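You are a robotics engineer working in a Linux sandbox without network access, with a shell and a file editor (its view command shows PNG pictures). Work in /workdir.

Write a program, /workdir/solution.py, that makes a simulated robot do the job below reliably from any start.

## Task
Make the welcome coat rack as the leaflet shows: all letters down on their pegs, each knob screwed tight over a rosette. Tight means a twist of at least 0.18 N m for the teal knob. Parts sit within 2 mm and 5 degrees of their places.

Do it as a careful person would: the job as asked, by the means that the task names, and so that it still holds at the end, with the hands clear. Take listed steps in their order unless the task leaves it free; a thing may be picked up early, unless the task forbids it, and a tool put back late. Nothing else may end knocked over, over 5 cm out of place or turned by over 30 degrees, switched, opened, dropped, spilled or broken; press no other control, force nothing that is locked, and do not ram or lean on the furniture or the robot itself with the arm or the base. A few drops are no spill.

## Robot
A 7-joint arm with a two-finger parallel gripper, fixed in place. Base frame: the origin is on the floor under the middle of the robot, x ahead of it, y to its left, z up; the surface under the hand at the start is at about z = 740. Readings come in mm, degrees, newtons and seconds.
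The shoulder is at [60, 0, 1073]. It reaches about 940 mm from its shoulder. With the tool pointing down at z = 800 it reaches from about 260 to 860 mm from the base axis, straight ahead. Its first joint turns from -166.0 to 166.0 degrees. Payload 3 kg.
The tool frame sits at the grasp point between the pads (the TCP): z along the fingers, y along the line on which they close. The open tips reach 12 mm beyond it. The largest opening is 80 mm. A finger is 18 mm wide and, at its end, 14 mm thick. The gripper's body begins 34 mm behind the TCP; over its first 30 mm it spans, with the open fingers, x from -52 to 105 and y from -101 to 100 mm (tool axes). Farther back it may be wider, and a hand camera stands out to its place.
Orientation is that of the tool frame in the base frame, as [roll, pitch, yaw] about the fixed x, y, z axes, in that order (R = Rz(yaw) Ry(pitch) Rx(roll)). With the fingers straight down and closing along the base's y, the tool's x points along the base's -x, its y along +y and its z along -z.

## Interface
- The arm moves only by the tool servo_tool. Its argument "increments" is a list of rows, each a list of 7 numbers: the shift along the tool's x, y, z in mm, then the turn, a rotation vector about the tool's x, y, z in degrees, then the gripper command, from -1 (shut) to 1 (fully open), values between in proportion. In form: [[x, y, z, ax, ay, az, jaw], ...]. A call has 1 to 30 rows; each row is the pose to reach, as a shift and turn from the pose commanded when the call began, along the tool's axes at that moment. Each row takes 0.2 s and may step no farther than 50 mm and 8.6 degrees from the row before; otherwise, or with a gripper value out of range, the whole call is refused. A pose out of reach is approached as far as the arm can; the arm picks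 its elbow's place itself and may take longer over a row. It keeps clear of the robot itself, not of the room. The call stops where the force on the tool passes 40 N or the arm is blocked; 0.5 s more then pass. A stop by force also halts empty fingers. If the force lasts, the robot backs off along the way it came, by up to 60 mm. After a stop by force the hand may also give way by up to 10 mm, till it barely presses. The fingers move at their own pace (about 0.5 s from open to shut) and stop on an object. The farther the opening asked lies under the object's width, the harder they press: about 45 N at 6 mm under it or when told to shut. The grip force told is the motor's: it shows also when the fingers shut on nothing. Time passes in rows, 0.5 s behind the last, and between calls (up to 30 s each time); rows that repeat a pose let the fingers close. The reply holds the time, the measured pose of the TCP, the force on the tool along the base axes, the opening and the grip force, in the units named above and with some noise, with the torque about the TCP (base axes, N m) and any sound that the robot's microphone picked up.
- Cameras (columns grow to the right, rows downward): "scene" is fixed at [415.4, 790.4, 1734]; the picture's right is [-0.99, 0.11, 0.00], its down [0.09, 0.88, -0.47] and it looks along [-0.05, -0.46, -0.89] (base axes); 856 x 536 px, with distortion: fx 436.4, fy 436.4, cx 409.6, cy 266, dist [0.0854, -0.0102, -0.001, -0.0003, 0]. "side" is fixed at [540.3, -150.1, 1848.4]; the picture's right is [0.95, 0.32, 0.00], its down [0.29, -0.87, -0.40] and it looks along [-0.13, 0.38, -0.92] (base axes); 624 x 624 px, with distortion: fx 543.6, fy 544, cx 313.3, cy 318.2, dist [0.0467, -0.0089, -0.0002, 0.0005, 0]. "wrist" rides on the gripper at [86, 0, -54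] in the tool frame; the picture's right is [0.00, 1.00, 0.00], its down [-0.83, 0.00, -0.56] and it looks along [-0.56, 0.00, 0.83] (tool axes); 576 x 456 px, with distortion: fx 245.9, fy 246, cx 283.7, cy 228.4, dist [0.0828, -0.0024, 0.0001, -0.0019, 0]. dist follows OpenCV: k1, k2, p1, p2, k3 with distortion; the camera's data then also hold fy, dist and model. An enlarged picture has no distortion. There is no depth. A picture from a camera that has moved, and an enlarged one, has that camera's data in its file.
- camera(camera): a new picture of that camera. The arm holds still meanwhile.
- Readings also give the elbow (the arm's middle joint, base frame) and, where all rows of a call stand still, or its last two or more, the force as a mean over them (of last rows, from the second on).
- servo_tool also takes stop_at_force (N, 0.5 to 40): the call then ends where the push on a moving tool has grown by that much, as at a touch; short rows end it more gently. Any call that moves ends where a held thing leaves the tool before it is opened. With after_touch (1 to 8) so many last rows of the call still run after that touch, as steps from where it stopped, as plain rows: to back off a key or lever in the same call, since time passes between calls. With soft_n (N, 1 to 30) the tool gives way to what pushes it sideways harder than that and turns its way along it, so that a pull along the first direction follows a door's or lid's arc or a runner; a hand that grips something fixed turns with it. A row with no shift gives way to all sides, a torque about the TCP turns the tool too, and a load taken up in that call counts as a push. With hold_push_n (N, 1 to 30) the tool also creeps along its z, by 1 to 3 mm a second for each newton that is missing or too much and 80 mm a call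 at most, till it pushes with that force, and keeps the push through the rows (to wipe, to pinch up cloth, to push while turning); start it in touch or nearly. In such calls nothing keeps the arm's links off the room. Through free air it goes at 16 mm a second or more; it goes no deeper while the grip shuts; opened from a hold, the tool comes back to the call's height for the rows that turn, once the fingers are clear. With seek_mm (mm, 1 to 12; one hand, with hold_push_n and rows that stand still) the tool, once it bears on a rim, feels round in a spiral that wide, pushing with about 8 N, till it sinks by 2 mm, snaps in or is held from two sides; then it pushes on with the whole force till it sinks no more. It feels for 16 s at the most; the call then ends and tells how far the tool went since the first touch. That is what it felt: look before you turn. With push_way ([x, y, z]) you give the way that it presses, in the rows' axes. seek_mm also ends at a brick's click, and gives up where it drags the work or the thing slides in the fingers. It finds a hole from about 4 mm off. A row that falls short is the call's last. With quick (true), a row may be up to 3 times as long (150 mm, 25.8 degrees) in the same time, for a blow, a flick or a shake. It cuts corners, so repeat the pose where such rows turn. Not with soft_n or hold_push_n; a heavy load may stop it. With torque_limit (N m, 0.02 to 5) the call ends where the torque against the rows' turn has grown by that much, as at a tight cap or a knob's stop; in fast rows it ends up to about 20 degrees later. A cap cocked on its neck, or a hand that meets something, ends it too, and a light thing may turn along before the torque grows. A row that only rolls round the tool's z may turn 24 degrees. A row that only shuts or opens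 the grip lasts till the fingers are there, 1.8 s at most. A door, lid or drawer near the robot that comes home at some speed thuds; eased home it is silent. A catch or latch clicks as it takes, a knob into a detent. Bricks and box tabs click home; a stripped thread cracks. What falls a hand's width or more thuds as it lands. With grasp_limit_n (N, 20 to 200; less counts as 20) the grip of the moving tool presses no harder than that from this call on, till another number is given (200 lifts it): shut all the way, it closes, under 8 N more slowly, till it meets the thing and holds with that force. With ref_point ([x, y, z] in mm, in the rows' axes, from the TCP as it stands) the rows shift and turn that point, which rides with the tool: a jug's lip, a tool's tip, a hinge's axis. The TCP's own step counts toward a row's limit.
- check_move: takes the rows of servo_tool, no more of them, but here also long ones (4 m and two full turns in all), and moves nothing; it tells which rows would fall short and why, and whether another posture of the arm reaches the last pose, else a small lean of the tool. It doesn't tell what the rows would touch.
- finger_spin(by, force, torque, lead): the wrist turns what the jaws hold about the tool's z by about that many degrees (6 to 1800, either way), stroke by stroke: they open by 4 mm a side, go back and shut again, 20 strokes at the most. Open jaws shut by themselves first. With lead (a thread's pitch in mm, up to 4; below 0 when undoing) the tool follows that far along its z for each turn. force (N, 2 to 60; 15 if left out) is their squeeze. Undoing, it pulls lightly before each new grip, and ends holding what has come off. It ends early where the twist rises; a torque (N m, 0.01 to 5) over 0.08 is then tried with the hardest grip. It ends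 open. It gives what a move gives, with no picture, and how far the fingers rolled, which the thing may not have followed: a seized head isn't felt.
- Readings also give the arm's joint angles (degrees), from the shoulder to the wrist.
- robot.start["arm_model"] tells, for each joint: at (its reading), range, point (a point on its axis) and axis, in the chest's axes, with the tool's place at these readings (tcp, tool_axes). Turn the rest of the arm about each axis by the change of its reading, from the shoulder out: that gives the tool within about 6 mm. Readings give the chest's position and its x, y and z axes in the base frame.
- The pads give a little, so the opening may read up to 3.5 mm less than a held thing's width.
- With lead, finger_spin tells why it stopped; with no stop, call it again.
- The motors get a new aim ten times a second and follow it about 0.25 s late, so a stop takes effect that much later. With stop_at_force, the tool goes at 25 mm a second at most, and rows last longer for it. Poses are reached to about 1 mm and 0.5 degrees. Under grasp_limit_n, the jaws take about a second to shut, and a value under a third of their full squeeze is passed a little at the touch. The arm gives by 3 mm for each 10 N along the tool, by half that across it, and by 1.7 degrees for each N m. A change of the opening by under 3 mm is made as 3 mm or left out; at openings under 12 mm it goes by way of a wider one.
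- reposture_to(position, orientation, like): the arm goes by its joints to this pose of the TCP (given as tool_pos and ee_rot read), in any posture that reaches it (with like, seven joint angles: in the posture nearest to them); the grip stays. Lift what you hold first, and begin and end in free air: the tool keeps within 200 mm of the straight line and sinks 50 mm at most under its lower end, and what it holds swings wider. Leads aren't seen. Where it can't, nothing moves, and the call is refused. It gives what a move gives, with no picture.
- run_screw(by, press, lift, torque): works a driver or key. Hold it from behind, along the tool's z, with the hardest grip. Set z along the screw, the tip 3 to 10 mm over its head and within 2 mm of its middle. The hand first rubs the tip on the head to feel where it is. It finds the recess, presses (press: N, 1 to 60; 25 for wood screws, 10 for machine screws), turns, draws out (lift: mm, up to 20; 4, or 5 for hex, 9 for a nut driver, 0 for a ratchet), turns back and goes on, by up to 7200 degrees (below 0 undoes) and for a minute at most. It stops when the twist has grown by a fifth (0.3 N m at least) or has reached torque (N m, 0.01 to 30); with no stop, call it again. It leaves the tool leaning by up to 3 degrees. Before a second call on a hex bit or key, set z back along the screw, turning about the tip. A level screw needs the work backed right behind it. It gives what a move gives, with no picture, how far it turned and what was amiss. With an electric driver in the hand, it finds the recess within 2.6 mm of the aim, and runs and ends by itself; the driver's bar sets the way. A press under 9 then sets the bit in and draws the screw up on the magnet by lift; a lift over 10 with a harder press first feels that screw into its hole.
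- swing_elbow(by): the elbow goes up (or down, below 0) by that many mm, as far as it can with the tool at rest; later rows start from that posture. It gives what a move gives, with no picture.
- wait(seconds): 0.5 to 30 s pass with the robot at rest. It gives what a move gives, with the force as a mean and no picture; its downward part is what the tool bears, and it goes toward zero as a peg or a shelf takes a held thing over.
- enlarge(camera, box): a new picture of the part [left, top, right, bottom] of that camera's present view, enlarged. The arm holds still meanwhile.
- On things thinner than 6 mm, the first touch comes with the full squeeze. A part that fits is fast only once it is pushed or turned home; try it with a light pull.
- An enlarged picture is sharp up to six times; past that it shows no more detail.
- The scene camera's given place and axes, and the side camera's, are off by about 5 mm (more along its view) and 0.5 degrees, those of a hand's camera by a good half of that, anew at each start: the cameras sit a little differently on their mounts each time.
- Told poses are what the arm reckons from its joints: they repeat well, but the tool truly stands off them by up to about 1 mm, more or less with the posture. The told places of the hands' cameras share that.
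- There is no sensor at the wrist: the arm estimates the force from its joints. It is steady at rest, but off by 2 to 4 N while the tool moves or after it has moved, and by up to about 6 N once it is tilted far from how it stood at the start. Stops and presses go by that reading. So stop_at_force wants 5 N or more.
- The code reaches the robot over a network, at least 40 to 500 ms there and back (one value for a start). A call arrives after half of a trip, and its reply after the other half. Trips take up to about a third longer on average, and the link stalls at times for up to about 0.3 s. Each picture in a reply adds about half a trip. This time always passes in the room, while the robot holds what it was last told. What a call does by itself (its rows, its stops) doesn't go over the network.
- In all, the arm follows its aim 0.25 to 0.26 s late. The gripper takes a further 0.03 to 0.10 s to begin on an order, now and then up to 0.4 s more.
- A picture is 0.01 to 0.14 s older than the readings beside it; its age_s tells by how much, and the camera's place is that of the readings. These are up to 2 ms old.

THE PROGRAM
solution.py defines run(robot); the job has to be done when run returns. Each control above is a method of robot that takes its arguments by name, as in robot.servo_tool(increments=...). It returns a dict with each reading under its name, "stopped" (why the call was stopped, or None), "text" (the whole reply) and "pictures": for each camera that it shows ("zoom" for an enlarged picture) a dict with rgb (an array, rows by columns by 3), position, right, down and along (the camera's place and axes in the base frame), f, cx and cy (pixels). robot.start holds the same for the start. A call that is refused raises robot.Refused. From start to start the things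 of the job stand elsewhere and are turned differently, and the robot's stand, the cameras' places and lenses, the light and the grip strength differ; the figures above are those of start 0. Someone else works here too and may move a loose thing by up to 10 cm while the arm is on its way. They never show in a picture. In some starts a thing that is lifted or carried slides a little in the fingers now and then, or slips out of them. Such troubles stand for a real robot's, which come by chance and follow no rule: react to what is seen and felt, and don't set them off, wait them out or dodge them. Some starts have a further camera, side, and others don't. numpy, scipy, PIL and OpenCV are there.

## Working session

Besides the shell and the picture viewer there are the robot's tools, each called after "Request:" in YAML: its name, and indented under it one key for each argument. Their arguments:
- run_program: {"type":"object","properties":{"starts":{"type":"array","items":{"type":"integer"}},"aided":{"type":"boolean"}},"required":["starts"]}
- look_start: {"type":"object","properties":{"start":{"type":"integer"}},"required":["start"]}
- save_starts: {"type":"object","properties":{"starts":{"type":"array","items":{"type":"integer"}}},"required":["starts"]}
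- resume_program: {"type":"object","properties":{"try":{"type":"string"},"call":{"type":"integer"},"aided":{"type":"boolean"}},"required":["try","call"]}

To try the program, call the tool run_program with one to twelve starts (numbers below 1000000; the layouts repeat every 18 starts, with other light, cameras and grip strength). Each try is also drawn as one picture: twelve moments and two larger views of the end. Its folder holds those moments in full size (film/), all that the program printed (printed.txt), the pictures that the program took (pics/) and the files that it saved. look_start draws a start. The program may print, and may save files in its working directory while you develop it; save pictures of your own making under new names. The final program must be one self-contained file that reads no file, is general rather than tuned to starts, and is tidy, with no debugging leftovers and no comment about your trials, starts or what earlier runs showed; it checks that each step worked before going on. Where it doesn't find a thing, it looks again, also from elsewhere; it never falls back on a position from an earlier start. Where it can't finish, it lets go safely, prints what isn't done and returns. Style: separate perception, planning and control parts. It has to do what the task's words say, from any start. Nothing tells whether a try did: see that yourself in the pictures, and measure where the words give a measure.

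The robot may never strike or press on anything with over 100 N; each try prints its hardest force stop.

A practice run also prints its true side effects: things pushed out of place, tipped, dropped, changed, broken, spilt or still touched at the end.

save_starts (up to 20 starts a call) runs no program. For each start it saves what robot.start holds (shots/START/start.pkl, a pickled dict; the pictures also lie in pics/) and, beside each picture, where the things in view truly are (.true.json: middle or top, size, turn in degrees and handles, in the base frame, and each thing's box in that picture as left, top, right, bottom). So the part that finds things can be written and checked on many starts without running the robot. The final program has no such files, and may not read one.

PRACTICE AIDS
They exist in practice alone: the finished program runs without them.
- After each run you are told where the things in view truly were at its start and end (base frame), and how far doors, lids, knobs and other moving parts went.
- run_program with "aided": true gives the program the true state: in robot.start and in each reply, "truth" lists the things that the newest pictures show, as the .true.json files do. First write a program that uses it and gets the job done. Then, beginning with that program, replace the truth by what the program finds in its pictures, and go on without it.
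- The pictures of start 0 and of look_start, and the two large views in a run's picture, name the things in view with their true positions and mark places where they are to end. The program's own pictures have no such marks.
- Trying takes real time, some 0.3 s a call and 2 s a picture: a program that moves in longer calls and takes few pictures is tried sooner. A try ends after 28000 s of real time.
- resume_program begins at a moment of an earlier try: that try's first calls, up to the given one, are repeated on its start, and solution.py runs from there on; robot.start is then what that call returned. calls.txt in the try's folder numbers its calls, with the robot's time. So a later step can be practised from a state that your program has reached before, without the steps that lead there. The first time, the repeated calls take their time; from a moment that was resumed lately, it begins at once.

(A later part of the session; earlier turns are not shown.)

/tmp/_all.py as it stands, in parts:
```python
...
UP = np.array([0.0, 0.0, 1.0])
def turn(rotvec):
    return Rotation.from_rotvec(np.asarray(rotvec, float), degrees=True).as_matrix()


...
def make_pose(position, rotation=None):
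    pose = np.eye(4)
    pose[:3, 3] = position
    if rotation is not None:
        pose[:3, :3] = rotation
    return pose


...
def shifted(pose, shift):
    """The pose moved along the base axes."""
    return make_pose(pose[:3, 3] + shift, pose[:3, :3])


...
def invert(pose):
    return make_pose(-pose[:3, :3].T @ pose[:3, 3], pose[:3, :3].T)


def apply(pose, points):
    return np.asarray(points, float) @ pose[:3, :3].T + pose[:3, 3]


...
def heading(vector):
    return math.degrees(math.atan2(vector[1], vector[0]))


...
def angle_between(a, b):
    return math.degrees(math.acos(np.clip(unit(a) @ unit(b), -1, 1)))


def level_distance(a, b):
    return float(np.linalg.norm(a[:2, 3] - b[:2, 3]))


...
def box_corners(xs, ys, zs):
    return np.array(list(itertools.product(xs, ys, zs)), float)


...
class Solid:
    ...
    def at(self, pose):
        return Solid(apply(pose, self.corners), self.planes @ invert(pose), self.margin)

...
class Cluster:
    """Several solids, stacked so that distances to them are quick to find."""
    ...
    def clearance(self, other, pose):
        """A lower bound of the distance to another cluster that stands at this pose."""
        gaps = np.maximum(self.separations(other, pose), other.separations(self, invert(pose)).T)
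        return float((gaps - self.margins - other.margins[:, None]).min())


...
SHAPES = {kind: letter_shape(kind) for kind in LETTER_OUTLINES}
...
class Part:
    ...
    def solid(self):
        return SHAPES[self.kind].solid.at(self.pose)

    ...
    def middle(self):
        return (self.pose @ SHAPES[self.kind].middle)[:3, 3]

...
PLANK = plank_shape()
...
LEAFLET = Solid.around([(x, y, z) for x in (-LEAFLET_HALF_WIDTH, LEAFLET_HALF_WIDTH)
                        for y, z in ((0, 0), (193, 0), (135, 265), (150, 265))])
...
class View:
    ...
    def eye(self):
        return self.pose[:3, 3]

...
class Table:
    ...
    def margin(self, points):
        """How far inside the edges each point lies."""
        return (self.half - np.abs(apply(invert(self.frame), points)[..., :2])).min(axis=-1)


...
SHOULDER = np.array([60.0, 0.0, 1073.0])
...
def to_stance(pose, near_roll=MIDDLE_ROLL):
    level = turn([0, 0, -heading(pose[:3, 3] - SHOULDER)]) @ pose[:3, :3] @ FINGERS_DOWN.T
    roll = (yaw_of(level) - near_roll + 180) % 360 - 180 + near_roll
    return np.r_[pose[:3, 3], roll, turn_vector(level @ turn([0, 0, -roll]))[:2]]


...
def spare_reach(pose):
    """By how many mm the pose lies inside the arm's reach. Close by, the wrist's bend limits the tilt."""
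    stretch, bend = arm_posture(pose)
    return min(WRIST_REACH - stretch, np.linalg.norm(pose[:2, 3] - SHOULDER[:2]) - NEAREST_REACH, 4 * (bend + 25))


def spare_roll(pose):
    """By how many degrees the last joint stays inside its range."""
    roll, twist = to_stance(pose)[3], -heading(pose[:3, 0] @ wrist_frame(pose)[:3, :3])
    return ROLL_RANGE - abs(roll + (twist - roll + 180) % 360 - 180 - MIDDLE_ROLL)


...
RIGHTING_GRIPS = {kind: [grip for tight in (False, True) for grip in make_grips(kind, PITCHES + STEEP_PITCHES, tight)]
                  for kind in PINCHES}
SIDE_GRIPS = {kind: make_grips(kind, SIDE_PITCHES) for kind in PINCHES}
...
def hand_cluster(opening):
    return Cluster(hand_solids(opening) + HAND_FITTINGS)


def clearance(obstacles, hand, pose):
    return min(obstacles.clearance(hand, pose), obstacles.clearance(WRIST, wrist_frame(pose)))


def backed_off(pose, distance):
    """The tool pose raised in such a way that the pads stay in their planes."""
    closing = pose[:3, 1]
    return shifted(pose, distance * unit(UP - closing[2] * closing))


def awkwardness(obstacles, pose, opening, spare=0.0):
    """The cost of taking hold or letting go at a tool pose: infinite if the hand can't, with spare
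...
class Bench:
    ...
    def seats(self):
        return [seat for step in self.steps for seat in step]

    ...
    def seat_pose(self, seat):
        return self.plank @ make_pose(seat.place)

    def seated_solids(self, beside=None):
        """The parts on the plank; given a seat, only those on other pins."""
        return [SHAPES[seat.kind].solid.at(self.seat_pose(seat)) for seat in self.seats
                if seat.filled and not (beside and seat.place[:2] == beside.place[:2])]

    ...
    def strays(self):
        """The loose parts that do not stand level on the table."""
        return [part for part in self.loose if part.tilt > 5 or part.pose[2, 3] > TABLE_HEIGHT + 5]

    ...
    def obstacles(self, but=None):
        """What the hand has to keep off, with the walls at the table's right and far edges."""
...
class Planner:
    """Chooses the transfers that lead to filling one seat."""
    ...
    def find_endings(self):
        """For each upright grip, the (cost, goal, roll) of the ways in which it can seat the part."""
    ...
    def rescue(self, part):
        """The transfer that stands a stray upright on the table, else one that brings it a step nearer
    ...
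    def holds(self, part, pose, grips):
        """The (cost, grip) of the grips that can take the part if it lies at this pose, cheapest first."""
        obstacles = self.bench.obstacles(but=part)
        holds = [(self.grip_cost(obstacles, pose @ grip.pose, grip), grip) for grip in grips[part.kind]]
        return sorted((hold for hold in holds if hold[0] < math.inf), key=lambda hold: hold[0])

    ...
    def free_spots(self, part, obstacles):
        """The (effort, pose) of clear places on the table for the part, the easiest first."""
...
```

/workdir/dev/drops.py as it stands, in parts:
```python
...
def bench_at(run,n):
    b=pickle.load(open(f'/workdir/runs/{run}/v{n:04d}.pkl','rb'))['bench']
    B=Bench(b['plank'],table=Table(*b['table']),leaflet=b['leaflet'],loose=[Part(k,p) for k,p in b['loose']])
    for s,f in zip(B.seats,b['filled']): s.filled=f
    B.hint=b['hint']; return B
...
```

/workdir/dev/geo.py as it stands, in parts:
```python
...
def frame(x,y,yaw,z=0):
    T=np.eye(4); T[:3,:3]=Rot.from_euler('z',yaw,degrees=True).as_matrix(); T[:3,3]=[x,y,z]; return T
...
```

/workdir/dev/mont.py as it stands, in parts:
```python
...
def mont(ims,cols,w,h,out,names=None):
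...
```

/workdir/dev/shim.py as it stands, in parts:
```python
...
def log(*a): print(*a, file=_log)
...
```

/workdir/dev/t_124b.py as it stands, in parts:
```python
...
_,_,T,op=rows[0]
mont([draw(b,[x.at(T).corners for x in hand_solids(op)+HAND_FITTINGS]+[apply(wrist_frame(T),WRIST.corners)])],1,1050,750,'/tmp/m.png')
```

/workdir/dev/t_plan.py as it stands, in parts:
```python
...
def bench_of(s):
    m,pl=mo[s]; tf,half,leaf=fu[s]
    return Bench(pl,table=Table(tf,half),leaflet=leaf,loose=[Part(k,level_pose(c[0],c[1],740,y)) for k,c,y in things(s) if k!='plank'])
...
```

Request:
run_program:
  starts: [4,16,11,6]
  aided: true

```text
start 4: the program ran to its end; ended at 1085 s after 515 calls; force stops 0; side effects: rack knob1 is still touched; picture: runs/043_start4/film.png
truly, at the start (base frame, mm): blue plank middle [459.0, 389.0, 761.0], turned -45.0 degrees; wooden w letter middle [212.0, 437.0, 748.0], turned -30.0 degrees; wooden e letter middle [124.0, 646.0, 748.0], turned 159.0 degrees; wooden l letter middle [169.0, 518.0, 748.0], turned -153.0 degrees; wooden c letter middle [200.0, 608.0, 748.0], turned 162.0 degrees; wooden o letter middle [271.0, 781.0, 748.0], turned -49.0 degrees; wooden m letter middle [452.0, 576.0, 748.0], turned -137.0 degrees; wooden e letter middle [349.0, 670.0, 748.0], turned -35.0 degrees; gilt rosette middle [727.0, 63.0, 745.0], turned -119.0 degrees; gilt rosette middle [832.0, 216.0, 745.0], turned -33.0 degrees; gilt rosette middle [487.0, 161.0, 745.0], turned 168.0 degrees; teal knob middle [811.0, 295.0, 758.0], turned -12.0 degrees; teal knob middle [663.0, 100.0, 758.0], turned -105.0 degrees; teal knob middle [628.0, 419.0, 758.0], turned 104.0 degrees
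truly, at the end (base frame, mm): blue plank middle [459.0, 389.0, 761.0], turned -45.0 degrees; wooden w letter middle [212.0, 437.0, 748.0], turned -30.0 degrees; wooden e letter middle [124.0, 646.0, 748.0], turned 159.0 degrees; wooden l letter middle [168.0, 517.0, 748.0], turned -150.0 degrees; wooden c letter middle [200.0, 608.0, 748.0], turned 162.0 degrees; wooden o letter middle [271.0, 781.0, 748.0], turned -49.0 degrees; wooden m letter middle [452.0, 576.0, 748.0], turned -137.0 degrees; wooden e letter middle [349.0, 670.0, 748.0], turned -35.0 degrees; gilt rosette middle [727.0, 63.0, 745.0], turned -119.0 degrees; gilt rosette middle [832.0, 216.0, 745.0], turned -33.0 degrees; gilt rosette middle [487.0, 161.0, 745.0], turned 168.0 degrees; teal knob middle [811.0, 295.0, 758.0], turned -12.0 degrees; teal knob middle [745.0, 235.0, 800.0], turned 46.0 degrees; teal knob middle [628.0, 419.0, 758.0], turned 104.0 degrees; coat rack leaflet middle [631.0, 631.0, 873.0], turned -47.0 degrees
+13 #39[] +115 #154[179] +117 #271[180] +107 #378[] +54 #432[179] +83
Not fitted: W, E, L, C, O, M, E, rosette, rosette, rosette, knob, knob, knob

start 16: the program ran to its end; ended at 1854 s after 911 calls; force stops 0; side effects: rack knob2 is still touched; picture: runs/043_start16/film.png
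truly, at the start (base frame, mm): blue plank middle [470.0, 374.0, 761.0], turned -40.0 degrees; wooden w letter middle [287.0, 633.0, 748.0], turned 122.0 degrees; wooden e letter middle [193.0, 536.0, 748.0], turned 147.0 degrees; wooden l letter middle [99.0, 565.0, 748.0], turned 89.0 degrees; wooden c letter middle [231.0, 732.0, 748.0], turned -9.0 degrees; wooden o letter middle [46.0, 631.0, 748.0], turned -37.0 degrees; wooden m letter middle [285.0, 808.0, 748.0], turned -127.0 degrees; wooden e letter middle [422.0, 760.0, 748.0], turned 9.0 degrees; gilt rosette middle [677.0, -8.0, 745.0], turned -19.0 degrees; gilt rosette middle [660.0, 84.0, 745.0], turned 120.0 degrees; gilt rosette middle [808.0, 258.0, 745.0], turned -146.0 degrees; teal knob middle [456.0, 163.0, 758.0], turned 174.0 degrees; teal knob middle [775.0, 339.0, 758.0], turned 3.0 degrees; teal knob middle [767.0, 101.0, 758.0], turned 51.0 degrees
truly, at the end (base frame, mm): blue plank middle [470.0, 374.0, 762.0], turned -40.0 degrees; wooden w letter middle [287.0, 633.0, 748.0], turned 122.0 degrees; wooden e letter middle [193.0, 536.0, 748.0], turned 147.0 degrees; wooden l letter middle [99.0, 565.0, 748.0], turned 89.0 degrees; wooden c letter middle [231.0, 732.0, 748.0], turned -9.0 degrees; wooden o letter middle [46.0, 631.0, 748.0], turned -37.0 degrees; wooden m letter middle [285.0, 808.0, 748.0], turned -127.0 degrees; wooden e letter middle [422.0, 760.0, 748.0], turned 9.0 degrees; gilt rosette middle [660.0, 84.0, 745.0], turned 120.0 degrees; gilt rosette middle [808.0, 258.0, 745.0], turned -146.0 degrees; teal knob middle [456.0, 163.0, 758.0], turned 174.0 degrees; teal knob middle [775.0, 339.0, 758.0], turned 3.0 degrees; teal knob middle [228.0, 666.0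, 800.0], turned -82.0 degrees; coat rack leaflet middle [605.0, 552.0, 873.0], turned -47.0 degrees
#323 carry_out: stopped in row 5: the held thing left the tool; the commanded pose is 
#396 lay_down: the arm fell short of a pose
refused reposture_to
#581 carry_out: stopped in row 5: the held thing left the tool; the commanded pose is 
#815 carry_out: the fingers have no proper hold of the knob
+14 #40[] +99 #139[] +86 #225[] +252 #477[179] +192 #669[179] +241
Not fitted: W, E, L, C, O, M, E, rosette, rosette, rosette, knob, knob, knob

start 11: the program ran to its end; ended at 965 s after 450 calls; force stops 0; side effects: rack knob0 is still touched; picture: runs/043_start11/film.png
truly, at the start (base frame, mm): blue plank middle [536.0, 85.0, 761.0], turned -89.0 degrees; wooden w letter middle [499.0, 466.0, 748.0], turned 29.0 degrees; wooden e letter middle [340.0, 417.0, 748.0], turned -3.0 degrees; wooden l letter middle [378.0, 584.0, 748.0], turned 95.0 degrees; wooden c letter middle [595.0, 524.0, 748.0], turned -20.0 degrees; wooden o letter middle [463.0, 565.0, 748.0], turned 69.0 degrees; wooden m letter middle [380.0, 146.0, 748.0], turned 35.0 degrees; wooden e letter middle [369.0, 260.0, 748.0], turned 109.0 degrees; gilt rosette middle [472.0, -226.0, 745.0], turned 80.0 degrees; gilt rosette middle [367.0, -211.0, 745.0], turned 154.0 degrees; gilt rosette middle [392.0, -16.0, 745.0], turned 128.0 degrees; teal knob middle [559.0, -250.0, 758.0], turned 136.0 degrees; teal knob middle [749.0, -240.0, 758.0], turned -52.0 degrees; teal knob middle [780.0, -107.0, 758.0], turned 55.0 degrees
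truly, at the end (base frame, mm): blue plank middle [536.0, 85.0, 762.0], turned -89.0 degrees; wooden w letter middle [499.0, 466.0, 748.0], turned 29.0 degrees; wooden e letter middle [340.0, 417.0, 748.0], turned -3.0 degrees; wooden l letter middle [378.0, 584.0, 748.0], turned 95.0 degrees; wooden c letter middle [595.0, 524.0, 748.0], turned -20.0 degrees; wooden o letter middle [463.0, 565.0, 748.0], turned 69.0 degrees; wooden m letter middle [380.0, 146.0, 748.0], turned 35.0 degrees; wooden e letter middle [369.0, 260.0, 748.0], turned 109.0 degrees; gilt rosette middle [472.0, -226.0, 745.0], turned 80.0 degrees; gilt rosette middle [367.0, -211.0, 745.0], turned 154.0 degrees; gilt rosette middle [392.0, -16.0, 745.0], turned 128.0 degrees; teal knob middle [426.0, -86.0, 800.0], turned 163.0 degrees; teal knob middle [386.0, 387.0, 755.0], turned 117.0 degrees; teal knob middle [780.0, -107.0, 758.0], turned 55.0 degrees; coat rack leaflet middle [763.0, 183.0, 873.0], turned -96.0 degrees
+13 #39[179] +89 #128[] +69 #197[] +30 #227[] +81 #308[] +142[72]
Not fitted: W, E, L, C, O, M, E, rosette, rosette, rosette, knob, knob, knob

start 6: the program ran to its end; ended at 1437 s after 656 calls; force stops 0; side effects: rack knob0 broken; rack knob2 is still touched; picture: runs/043_start6/film.png
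truly, at the start (base frame, mm): blue plank middle [420.0, 480.0, 761.0], turned -52.0 degrees; wooden w letter middle [310.0, 338.0, 748.0], turned 32.0 degrees; wooden e letter middle [27.0, 673.0, 748.0], turned -107.0 degrees; wooden l letter middle [138.0, 544.0, 748.0], turned -134.0 degrees; wooden c letter middle [253.0, 797.0, 748.0], turned 51.0 degrees; wooden o letter middle [177.0, 846.0, 748.0], turned -74.0 degrees; wooden m letter middle [175.0, 685.0, 748.0], turned 31.0 degrees; wooden e letter middle [117.0, 752.0, 748.0], turned -77.0 degrees; gilt rosette middle [635.0, 250.0, 745.0], turned 109.0 degrees; gilt rosette middle [561.0, 173.0, 745.0], turned 88.0 degrees; gilt rosette middle [693.0, 306.0, 745.0], turned -165.0 degrees; teal knob middle [599.0, 106.0, 758.0], turned 158.0 degrees; teal knob middle [795.0, 279.0, 758.0], turned 139.0 degrees; teal knob middle [717.0, 398.0, 758.0], turned -178.0 degrees
truly, at the end (base frame, mm): blue plank middle [420.0, 480.0, 762.0], turned -52.0 degrees; wooden w letter middle [310.0, 338.0, 748.0], turned 32.0 degrees; wooden e letter middle [27.0, 673.0, 748.0], turned -107.0 degrees; wooden l letter middle [138.0, 544.0, 748.0], turned -134.0 degrees; wooden c letter middle [253.0, 797.0, 748.0], turned 51.0 degrees; wooden o letter middle [177.0, 846.0, 748.0], turned -74.0 degrees; wooden m letter middle [175.0, 685.0, 748.0], turned 31.0 degrees; wooden e letter middle [117.0, 752.0, 748.0], turned -77.0 degrees; gilt rosette middle [635.0, 250.0, 745.0], turned 109.0 degrees; gilt rosette middle [561.0, 173.0, 745.0], turned 88.0 degrees; gilt rosette middle [693.0, 306.0, 745.0], turned -165.0 degrees; teal knob middle [3895.0, 3836.0, -59998.0], turned 165.0 degrees; teal knob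 middle [795.0, 279.0, 758.0], turned 139.0 degrees; teal knob middle [110.0, 611.0, 799.0], turned 167.0 degrees
#160 lay_down: the knob met something on its way down
#455 approach: stopped in row 15: the arm was blocked (arm near the robot's body); th
+14 #40[]['knob'] +53 #93[]['knob'] +167 #260[179]['knob'] +121 #381[]['knob'] +168 #549[]['knob'] +107
Not fitted: W, E, L, C, O, M, E, rosette, rosette, rosette, knob, knob, knob
```

```bash
cd /workdir; cat > dev/seq.sh <<'EOF'
#!/bin/bash
# seq.sh RUN : the plans, strays and setbacks of a run
awk '/^#[0-9]+/{n=$1} /carry_out|SETBACK|FORCED|   stray|REFUSED|out of reach/{ if ($0 ~ /^#/) {print n, "short"} else print n, $0}' /workdir/runs/$1/log.txt | sed -e 's/>> carry_out //' -e 's/\. / /g' -e 's/\.\]/]/g' -e 's/  */ /g' -e 's/\[ /[/g' -e 's/ width.*//' -e 's/ yaw.*//' -e 's/\.[0-9][0-9]\([] ]\)/\1/g' -e 's/knob //' -e 's/cost /c/' | cut -c1-${2:-120}
EOF
chmod +x dev/seq.sh; dev/seq.sh 043_start16; echo; dev/seq.sh 043_start11 | tail -16
```

```text
#31 seat c0.5 from [767 100 768 147 -0 0] to [445 343 801 178 -0 0]
#40 FORCED DROP [710 155 808]
#67 stray 0.74/377 [702 189 758] tilt 179.0
#70 RELOC c25.9 from [703 189 759 117 17 8] to [715 132 760 192 -4 20]
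#86 RELOC c27.0 from [713 135 758 271 -53 -1] to [700 117 764 395 -21 30]
#113 stray 0.78/411 [707.5 121 756] tilt 71.6
#115 RELOC c8.7 from [704 117 762 211 16 -14] to [719 137 766 266 -51 3]
#130 seat c0.5 from [720 133 768 267 -0 -0] to [446 343 801 178 -0 0]
#139 FORCED DROP [662 162 806]
#167 stray 0.78/428 [691 136 756] tilt 71.6
#169 RELOC c18.2 from [694 135 762 296 -21 1] to [669 131 763 227 0 -0]
#196 stray 0.77/406 [677 139 756] tilt 72.3
#201 RELOC c8.4 from [675 133 762 222 29 -22] to [689 157 767 218 -22 28]
#216 seat c0.3 from [687 154 768 209 0 0] to [446 344 801 178 -0 0]
#225 FORCED DROP [693 177 802]
#253 stray 0.76/377 [674.8 201.6 758] tilt 179.4
#256 RELOC c26.4 from [676 201 759 132 15 13] to [728 179 760 295 -18 -9]
#271 RELOC c23.4 from [730 178 760 225 -14 14] to [730 176 760 95 20 2]
#286 RELOC c23.4 from [730 176 760 95 20 2] to [730 176 760 95 20 2]
#302 RELOC c23.4 from [729 178 760 295 -18 -8] to [730 179 760 255 -19 5]
#319 RELOC c39.8 from [728 173 758 55 43 -29] to [661 152 762 216 22 -31]
#323 !! SETBACK stopped in row 5: the held thing left the tool; the commanded pose is now the measured one
#353 stray 0.73/375 [729 177 758] tilt 178.9
#355 RELOC c23.4 from [731 178 759 173 2 19] to [730 176 760 103 19 5]
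#372 RELOC c23.4 from [732 178 760 343 6 19] to [731 177 760 335 8 18]
#389 RELOC c35.0 from [729 174 758 55 43 -30] to [684 148 763 392 -20 32]
#395 short
#396 short
#396 !! SETBACK the arm fell short of a pose
#398 REFUSED reposture_to it found no way there; nothing moved
#436 stray 0.63/442 [680 197 758] tilt 89.8
#438 RELOC c18.9 from [677 199 763 145 -4 3] to [683 175 764 212 0 -0]
#453 RELOC c20.7 from [680 174 762 212 21 -33] to [670 143 766 245 -46 22]
#468 seat c0.4 from [669 138 768 225 0 0] to [446 344 801 178 -0 0]
#477 FORCED DROP [640 147 800]
#502 stray 0.83/364 [628 163 758] tilt 179.2
#506 RELOC c25.6 from [630 162 759 122 17 10] to [589 120 760 265 -20 2]
#524 RELOC c25.5 from [589 114 758 76 51 -13] to [551 114 763 287 35 11]
#549 stray 0.78/395 [551.8 116 758] tilt 90.5
#551 RELOC c15.6 from [550 120 763 286 -0 -1] to [550 120 763 285 -0 -0]
#575 stray 0.70/412 [555 109 755] tilt 72.5
#577 RELOC c6.1 from [551 116 760 287 -49 -13] to [565 92 768 290 21 7]
#581 !! SETBACK stopped in row 5: the held thing left the tool; the commanded pose is now the measured one
#611 stray 0.77/377 [567 130 758] tilt 179.2
#614 RELOC c30.7 from [568 127 758 86 52 -5] to [525 142 763 111 -35 -13]
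#641 stray 0.75/432 [524 141 758] tilt 90.7
#644 RELOC c8.9 from [530 135 761 115 52 17] to [515 154 767 295 33 15]
#659 seat c0.7 from [514 156 768 284 -0 -0] to [445 345 801 188 0 0]
#669 FORCED DROP [260 560 807]
#694 stray W 0.91/621 [287 633 748] tilt 0.2
#706 stray 0.77/376 [277 569 758] tilt 178.8
#709 RELOC c33.6 from [279 568 760 235 16 -13] to [350 723 760 101 -20 -4]
#726 RELOC c24.8 from [349 723 760 281 -20 -4] to [350 722 760 292 -19 -7]
#742 RELOC c25.7 from [348 722 760 112 -19 -7] to [350 722 760 112 -19 -7]
#762 RELOC c26.2 from [349 722 760 292 -19 -7] to [350 722 760 292 -19 -7]
#778 RELOC c27.7 from [349 722 760 112 -19 -7] to [350 722 760 112 -19 -7]
#795 RELOC c27.7 from [349 723 760 272 -20 -1] to [350 723 760 282 -20 -4]
#811 RELOC c28.6 from [349 723 760 92 -20 -1] to [350 722 760 112 -19 -7]
#815 !! SETBACK the fingers have no proper hold of the knob
#846 stray 0.74/376 [316 703 758] tilt 179.0
#848 RELOC c26.3 from [315 702 759 164 -6 -20] to [349 710 760 97 -20 -2]
#865 RELOC c30.7 from [346 710 758 286 -51 -15] to [168 658 762 299 32 18]
#889 stray 0.84/395 [166 660 758] tilt 90.0
#891 RELOC c11.9 from [159 657 761 296 -46 -28] to [187 667 767 296 32 16]
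#906 seat c0.6 from [184 667 768 296 0 -0] to [446 344 801 178 -0 0]

#227 FORCED DROP [654 418 803]
#255 stray 0.68/379 [631 439 758] tilt 179.6
#257 RELOC c26.2 from [628 441 757 295 -47 -22] to [542 379 763 332 18 34]
#281 stray 0.77/445 [547 380 755] tilt 71.2
#284 RELOC c11.7 from [542 380 761 155 -13 -16] to [541 363 766 219 -32 40]
#299 seat c0.3 from [541 359 768 199 0 -0] to [496 85 801 180 0 0]
#308 FORCED DROP [417 359 805]
#336 stray 0.69/409 [386 387 755] tilt 71.6
#352 stray 0.71/378 [424 -123 757] tilt 179.6
#354 RELOC c26.3 from [426 -123 758 216 -12 16] to [390 -116 760 115 18 9]
#369 RELOC c31.2 from [388 -118 758 66 48 -22] to [383 -61 763 291 35 13]
#400 stray 0.82/381 [382 -60 757] tilt 90.8
#402 RELOC c22.2 from [382 -56 763 290 -4 9] to [390 -56 764 269 -0 0]
#426 stray 0.76/416 [383 -67 755] tilt 71.7
#428 RELOC c5.4 from [384 -60 761 275 -41 -4] to [382 -87 767 279 30 5]
#446 seat c4.1 from [381 -86 768 259 0 -0] to [496 85 800 180 -0 0]
```

```bash
cd /workdir/dev; cat > t_flip2.py <<'EOF'
from drops import *
def near(run,n):
    return max(int(f[-8:-4]) for f in glob.glob(f'/workdir/runs/{run}/v*.pkl') if int(f[-8:-4])<=n)
def table(b,part,pose,grips,n=5):
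    rows=[]; ob=b.obstacles(but=part)
    for g in grips:
        p=pose@g.pose; h=hand_cluster(g.opening)
        v=(spare_reach(p),spare_roll(p),apply(p,h.corners)[:,2].min()-740,min(clearance(ob,h,backed_off(p,r)) for r in (0,42)))
        rows.append((min(v),v,to_stance(p).round(),round(angle_between(g.pose[:3,2],-UP)),g.opening,g))
    rows.sort(key=lambda r:-r[0])
    for r in rows[:n]: print('  ',np.round(r[1],1),*r[2:-1])
if __name__=='__main__':
  for run,n in (('043_start16',286),('043_start16',762),('043_start11',400)):
    b=bench_at(run,near(run,n)); P=Planner(b,b.seats[11]); P.endings=P.find_endings()
    part=max(b.strays(),key=lambda p:-abs(p.tilt-72) if 'start11' in run else p.tilt); print(part.kind,part.tilt,part.middle,b.table.frame[2,3])
    G=RIGHTING_GRIPS if part.tilt<100 else SIDE_GRIPS
    for G in ([G,SIDE_GRIPS] if G is RIGHTING_GRIPS else [G]):
        hs=P.holds(part,part.pose,G); print(len(hs),[(round(c,1),round(angle_between(g.pose[:3,2],-UP))) for c,g in hs])
        table(b,part,part.pose,G[part.kind])
EOF
python3 t_flip2.py
```

```text
knob 180.0 [729.59 177.28 759.35] 740.8526052097103
2 [(np.float64(26.7), 128), (np.float64(27.2), 127)]
   [87.9 46.9  3.6  3. ] [728. 174. 758.  55.  43. -29.] 128 48.1
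   [84.2 47.7  3.1  1.9] [728. 174. 758.  55.  44. -30.] 127 48.1
   [39.9 41.8  3.6 -0.4] [728. 174. 758.  45.  37. -37.] 128 48.1
   [35.4 42.8  3.1 -1.2] [728. 174. 758.  45.  38. -37.] 127 48.1
   [ 86.  136.7   3.6  -5. ] [727. 180. 758. 305. -43. -30.] 128 48.1
knob 180.0 [351.37 722.23 759.35] 740.8526052097103
4 [(np.float64(22.7), 128), (np.float64(23.0), 127), (np.float64(23.3), 128), (np.float64(23.7), 127)]
   [ 13.7 147.3   3.6   2.4] [347. 723. 758. 282. -51. -11.] 128 48.1
   [ 38.5 142.5   3.6   1.5] [347. 722. 758. 292. -48. -19.] 128 48.1
   [ 13.  147.7   3.1   1.1] [347. 723. 758. 282. -52. -11.] 127 48.1
   [ 38.3 143.    3.1   0.2] [347. 722. 758. 292. -49. -20.] 127 48.1
   [ 60.2 137.6   3.6  -1.6] [347. 722. 758. 302. -44. -27.] 128 48.1
knob 71.62848408512998 [386.29 387.15 755.58] 740.6321623794643
0 []
   [137.6 101.3  -0.7   0.4] [393. 394. 762. 162.  -2.  37.] 36 43.1
   [202.2  40.3   6.   -0.8] [393. 393. 762. 349.   1.  21.] 51 43.1
   [186.7  40.    5.6  -1. ] [393. 393. 762. 349.   2.  25.] 47 43.1
   [115.  101.6  -1.    0.2] [394. 394. 761. 161.   0.  43.] 30 43.1
   [179.4  49.8   0.   -1.1] [393. 393. 762. 343.  -5.  26.] 47 43.1
0 []
   [44.8 13.5 -3.5 -4.1] [389. 387. 761. 353.  14. -21.] 90 48.1
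   [ 44.8 136.5  -3.5  -4.1] [389. 387. 761. 173.  14. -21.] 90 48.1
   [79.2 65.  -0.9 -4.7] [387. 389. 761. 348. -16. -15.] 90 48.1
   [79.2 85.  -0.9 -4.7] [387. 389. 761. 168. -16. -15.] 90 48.1
   [60.  99.8  5.2 -5.6] [388. 389. 762. 169.  -6. -18.] 90 48.1
```

```bash
cd /workdir/dev; cat > t_chain3.py <<'EOF'
from t_plan import *
def lying(kind,x,y,tilt,yaw,z0=740.5):
    R=turn([0,0,yaw])@turn([tilt,0,0]); z={180:36.5,90:18.05,72:10.0,0:0}[tilt]
    return shifted(make_pose([0,0,z0+z],R),[x,y,0]-R@[0,0,18.5]*[1,1,0])
def case(i):
    rng=np.random.default_rng(i); s=i%18; b=bench_of(s)
    knobs=[p for p in b.loose if p.kind=='knob']; rng.shuffle(knobs); k=rng.integers(3)
    for x in b.seats[:10+k]: x.filled=True
    part=knobs[k]; b.loose=knobs[k:]; seat=b.seats[10+k]; ob=b.obstacles(but=part); body=Cluster([SHAPES['knob'].solid])
    for _ in range(100):
        share=rng.choice([0.1,rng.uniform(0,1)]); q=(1-share)*part.pose[:2,3]+share*b.seat_pose(seat)[:2,3]
        tilt=int(rng.choice([180,72,90],p=[.55,.35,.1])); yaw=rng.uniform(0,360); d=turn([0,0,rng.uniform(0,360)])[:2,0]; L=rng.exponential(40)
        if ob.clearance(body,lying('knob',*q,tilt,yaw))<-1.5: continue
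        while L>0 and ob.clearance(body,lying('knob',*(q+d),tilt,yaw))>-1.5: q=q+d; L-=1
        if b.table.margin(np.r_[q,740])>12: break
    part.pose=lying('knob',*q,tilt,yaw); b.loose=[part]+knobs[k+1:]
    return b,seat,part,rng
def chain(i):
    b,seat,part,rng=case(i); ob=b.obstacles(but=part); room=ob.clearance(Cluster([part.solid]),np.eye(4))
    P=Planner(b,seat); out=[round(part.tilt)]; t0=time.time(); r=level_distance(part.pose,make_pose(SHOULDER)); m=b.table.margin(part.middle)
    for k in range(7):
        P.endings=P.find_endings(); t=P.rescue(part)
        if not t: out.append('NONE'); break
        P.tried_poses.append(t.pick_pose); part.pose=t.goal
        if 60<part.tilt<125:
            ax=part.pose[:3,2]; tilt=72 if part.tilt<80 or rng.random()<.5 else 90
            part.pose=lying('knob',*(part.middle[:2]+rng.normal(0,4,2)),tilt,heading(ax)+90+rng.normal(0,10))
        out.append(round(part.tilt))
        if part.tilt<5: break
    return out,f'{i} r{r:.0f} edge{m:.0f} room{room:.0f} {out} {time.time()-t0:.0f}s'
if __name__=='__main__':
    from multiprocessing import Pool
    with Pool(2) as p: R=p.map(chain,range(int(sys.argv[1]),int(sys.argv[2])),1)
    for o,l in R:
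        if o[-1]!=0 or len(o)>4: print(l)
    print('ok',sum(o[-1]==0 for o,_ in R),'of',len(R),'steps',collections.Counter((o[0],len(o)-1) for o,_ in R if o[-1]==0))
EOF
export OMP_NUM_THREADS=1 OPENBLAS_NUM_THREADS=1; time python3 t_chain3.py 0 108
```

```text
4 r675 edge311 room5 [180, 180, 90, 90, 0] 9s
5 r502 edge127 room-1 [90, 'NONE'] 1s
34 r735 edge245 room-1 [90, 'NONE'] 1s
35 r477 edge90 room14 [90, 'NONE'] 1s
39 r500 edge112 room-1 [72, 'NONE'] 1s
44 r691 edge218 room21 [180, 180, 180, 180, 90, 0] 26s
46 r608 edge309 room-1 [90, 'NONE'] 1s
52 r771 edge253 room11 [90, 'NONE'] 1s
58 r729 edge240 room-1 [90, 'NONE'] 1s
65 r618 edge216 room9 [90, 'NONE'] 1s
67 r595 edge143 room48 [180, 180, 180, 180, 180, 180, 180, 180] 20s
68 r683 edge291 room24 [180, 180, 90, 72, 0] 8s
81 r543 edge129 room18 [72, 'NONE'] 1s
84 r526 edge197 room-1 [72, 'NONE'] 1s
100 r683 edge232 room15 [180, 180, 180, 90, 0] 15s
101 r698 edge157 room59 [72, 'NONE'] 1s
104 r577 edge118 room-1 [72, 'NONE'] 1s
106 r964 edge59 room46 [180, 'NONE'] 1s
ok 94 of 108 steps Counter({(180, 2): 26, (72, 1): 25, (180, 3): 23, (72, 2): 7, (90, 2): 7, (180, 4): 3, (180, 5): 1, (90, 1): 1, (72, 3): 1})
real	4m3.235s
user	7m27.693s
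sys	0m0.330s
```

```bash
cd /workdir/dev; cat > t_chain4.py <<'EOF'
from t_chain3 import *
def pic(b,part,extra=(),S=1.3):
    im=np.full((300,320,3),255,np.uint8); T=invert(make_pose(part.middle,b.table.frame[:3,:3]))
    def px(P): q=apply(T,P); return np.int32(np.c_[160+q[:,0]*S,150-q[:,1]*S])
    def poly(P,c,t=1): cv2.polylines(im,[cv2.convexHull(px(P))],True,c,t,cv2.LINE_AA)
    poly(apply(b.table.frame,box_corners(*(b.table.half[:,None]*[-1,1]),(0,))),(0,0,0))
    poly(PLANK.solid.at(b.plank).corners,(255,0,0)); poly(LEAFLET.at(b.leaflet).corners,(128,128,128))
    for s in b.seated_solids(): poly(s.corners,(0,0,200))
    for p in b.loose: poly(p.solid.corners,(120,120,0),2)
    cv2.arrowedLine(im,*map(tuple,px(apply(part.pose,[[0,0,0],[0,0,36]]))),(0,0,0),1)
    for P in extra: poly(P,(0,160,0))
    return im
if __name__=='__main__':
    ims=[]
    for i in map(int,sys.argv[1:]):
        b,seat,part,rng=case(i); im=pic(b,part); cv2.putText(im,f'{i} {part.tilt:.0f}',(5,20),0,.6,(0,0,0)); ims.append(cv2.copyMakeBorder(im,1,1,1,1,0))
    mont(ims,4,322,302,'/tmp/m.png')
EOF
python3 t_chain4.py 5 34 35 39 46 52 58 65 81 84 101 104
```

```text
(no output)
```

View /tmp/m.png

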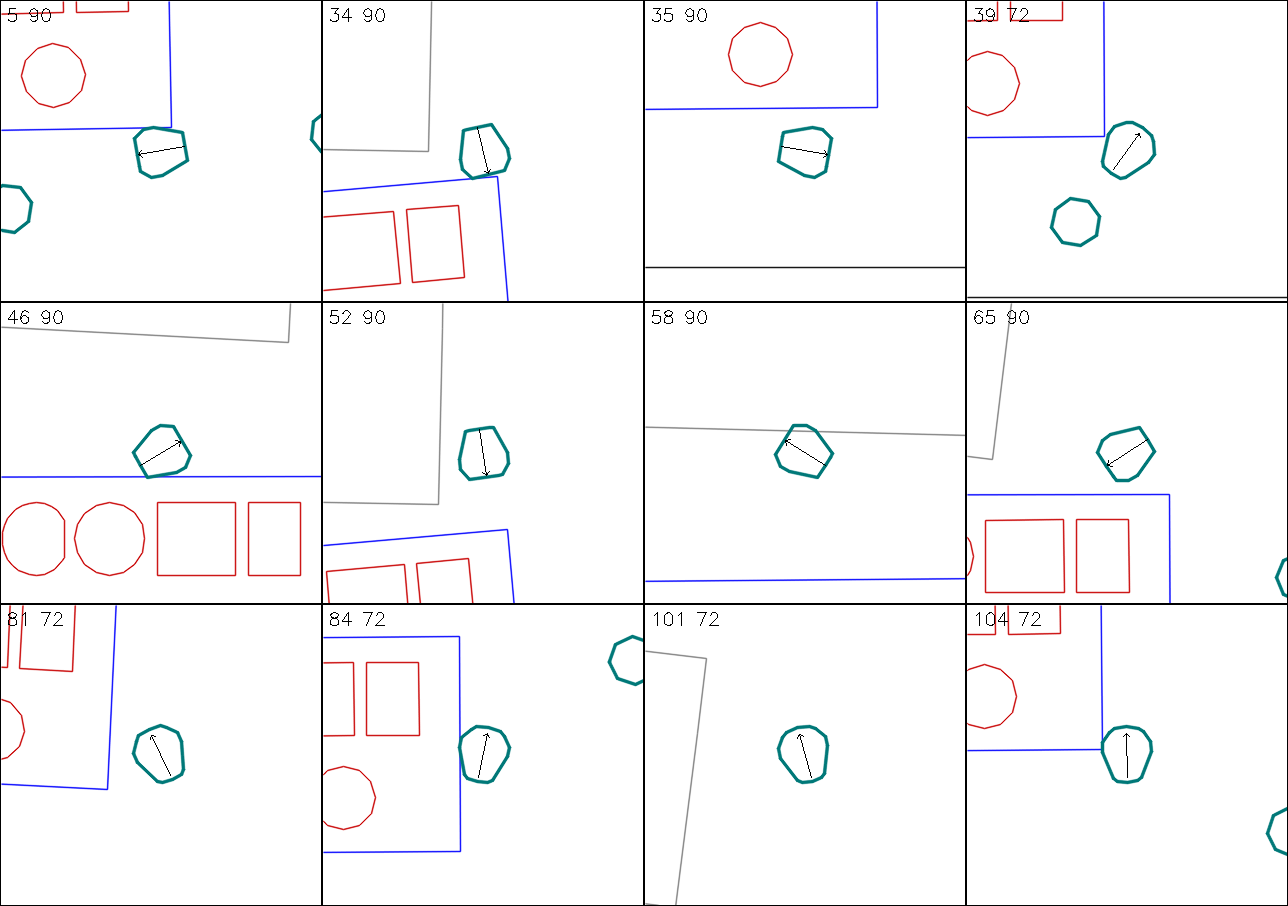

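```bash
cd /workdir/dev; cat > t_c67.py <<'EOF'
from t_chain3 import *
from t_flip2 import table
b,seat,part,rng=case(67); P=Planner(b,seat); P.endings=P.find_endings(); print(b.table.frame[2,3])
t=P.rescue(part); part.pose=t.goal
hs=P.holds(part,part.pose,SIDE_GRIPS); print([(round(c,1),to_stance(part.pose@g.pose).round()) for c,g in hs[:8]],len(hs))
ob=b.obstacles(but=part); n=0
for eff,spot in P.free_spots(part,ob):
    for c,g in hs[:8]:
        if awkwardness(ob,spot@g.resting@g.pose,g.opening,2)<math.inf:
            n+=1
            if n%60==1 and n<200: print(eff,spot[:3,3].round(),len(P.holds(part,spot@g.resting,RIGHTING_GRIPS))); table(b,part,spot@g.resting,RIGHTING_GRIPS['knob'],3)
print(n)
EOF
python3 t_c67.py
```

```text
739.4123283731651
[(np.float64(21.5), array([619., 127., 757., 187.,  -7.,  53.])), (np.float64(21.8), array([619., 127., 757., 187.,  -6.,  52.]))] 2
1.8666666666666667 [581. 117. 739.] 1
   [111.2   6.    0.    2.1] [599. 139. 762. 396. -23.  32.] 51 43.1
   [113.8   5.9   0.   -0.2] [597. 137. 762. 396. -23.  32.] 51 48.1
   [94.4 -1.6 -2.2 -3.8] [600. 139. 762. 399. -16.  37.] 51 43.1
37
```

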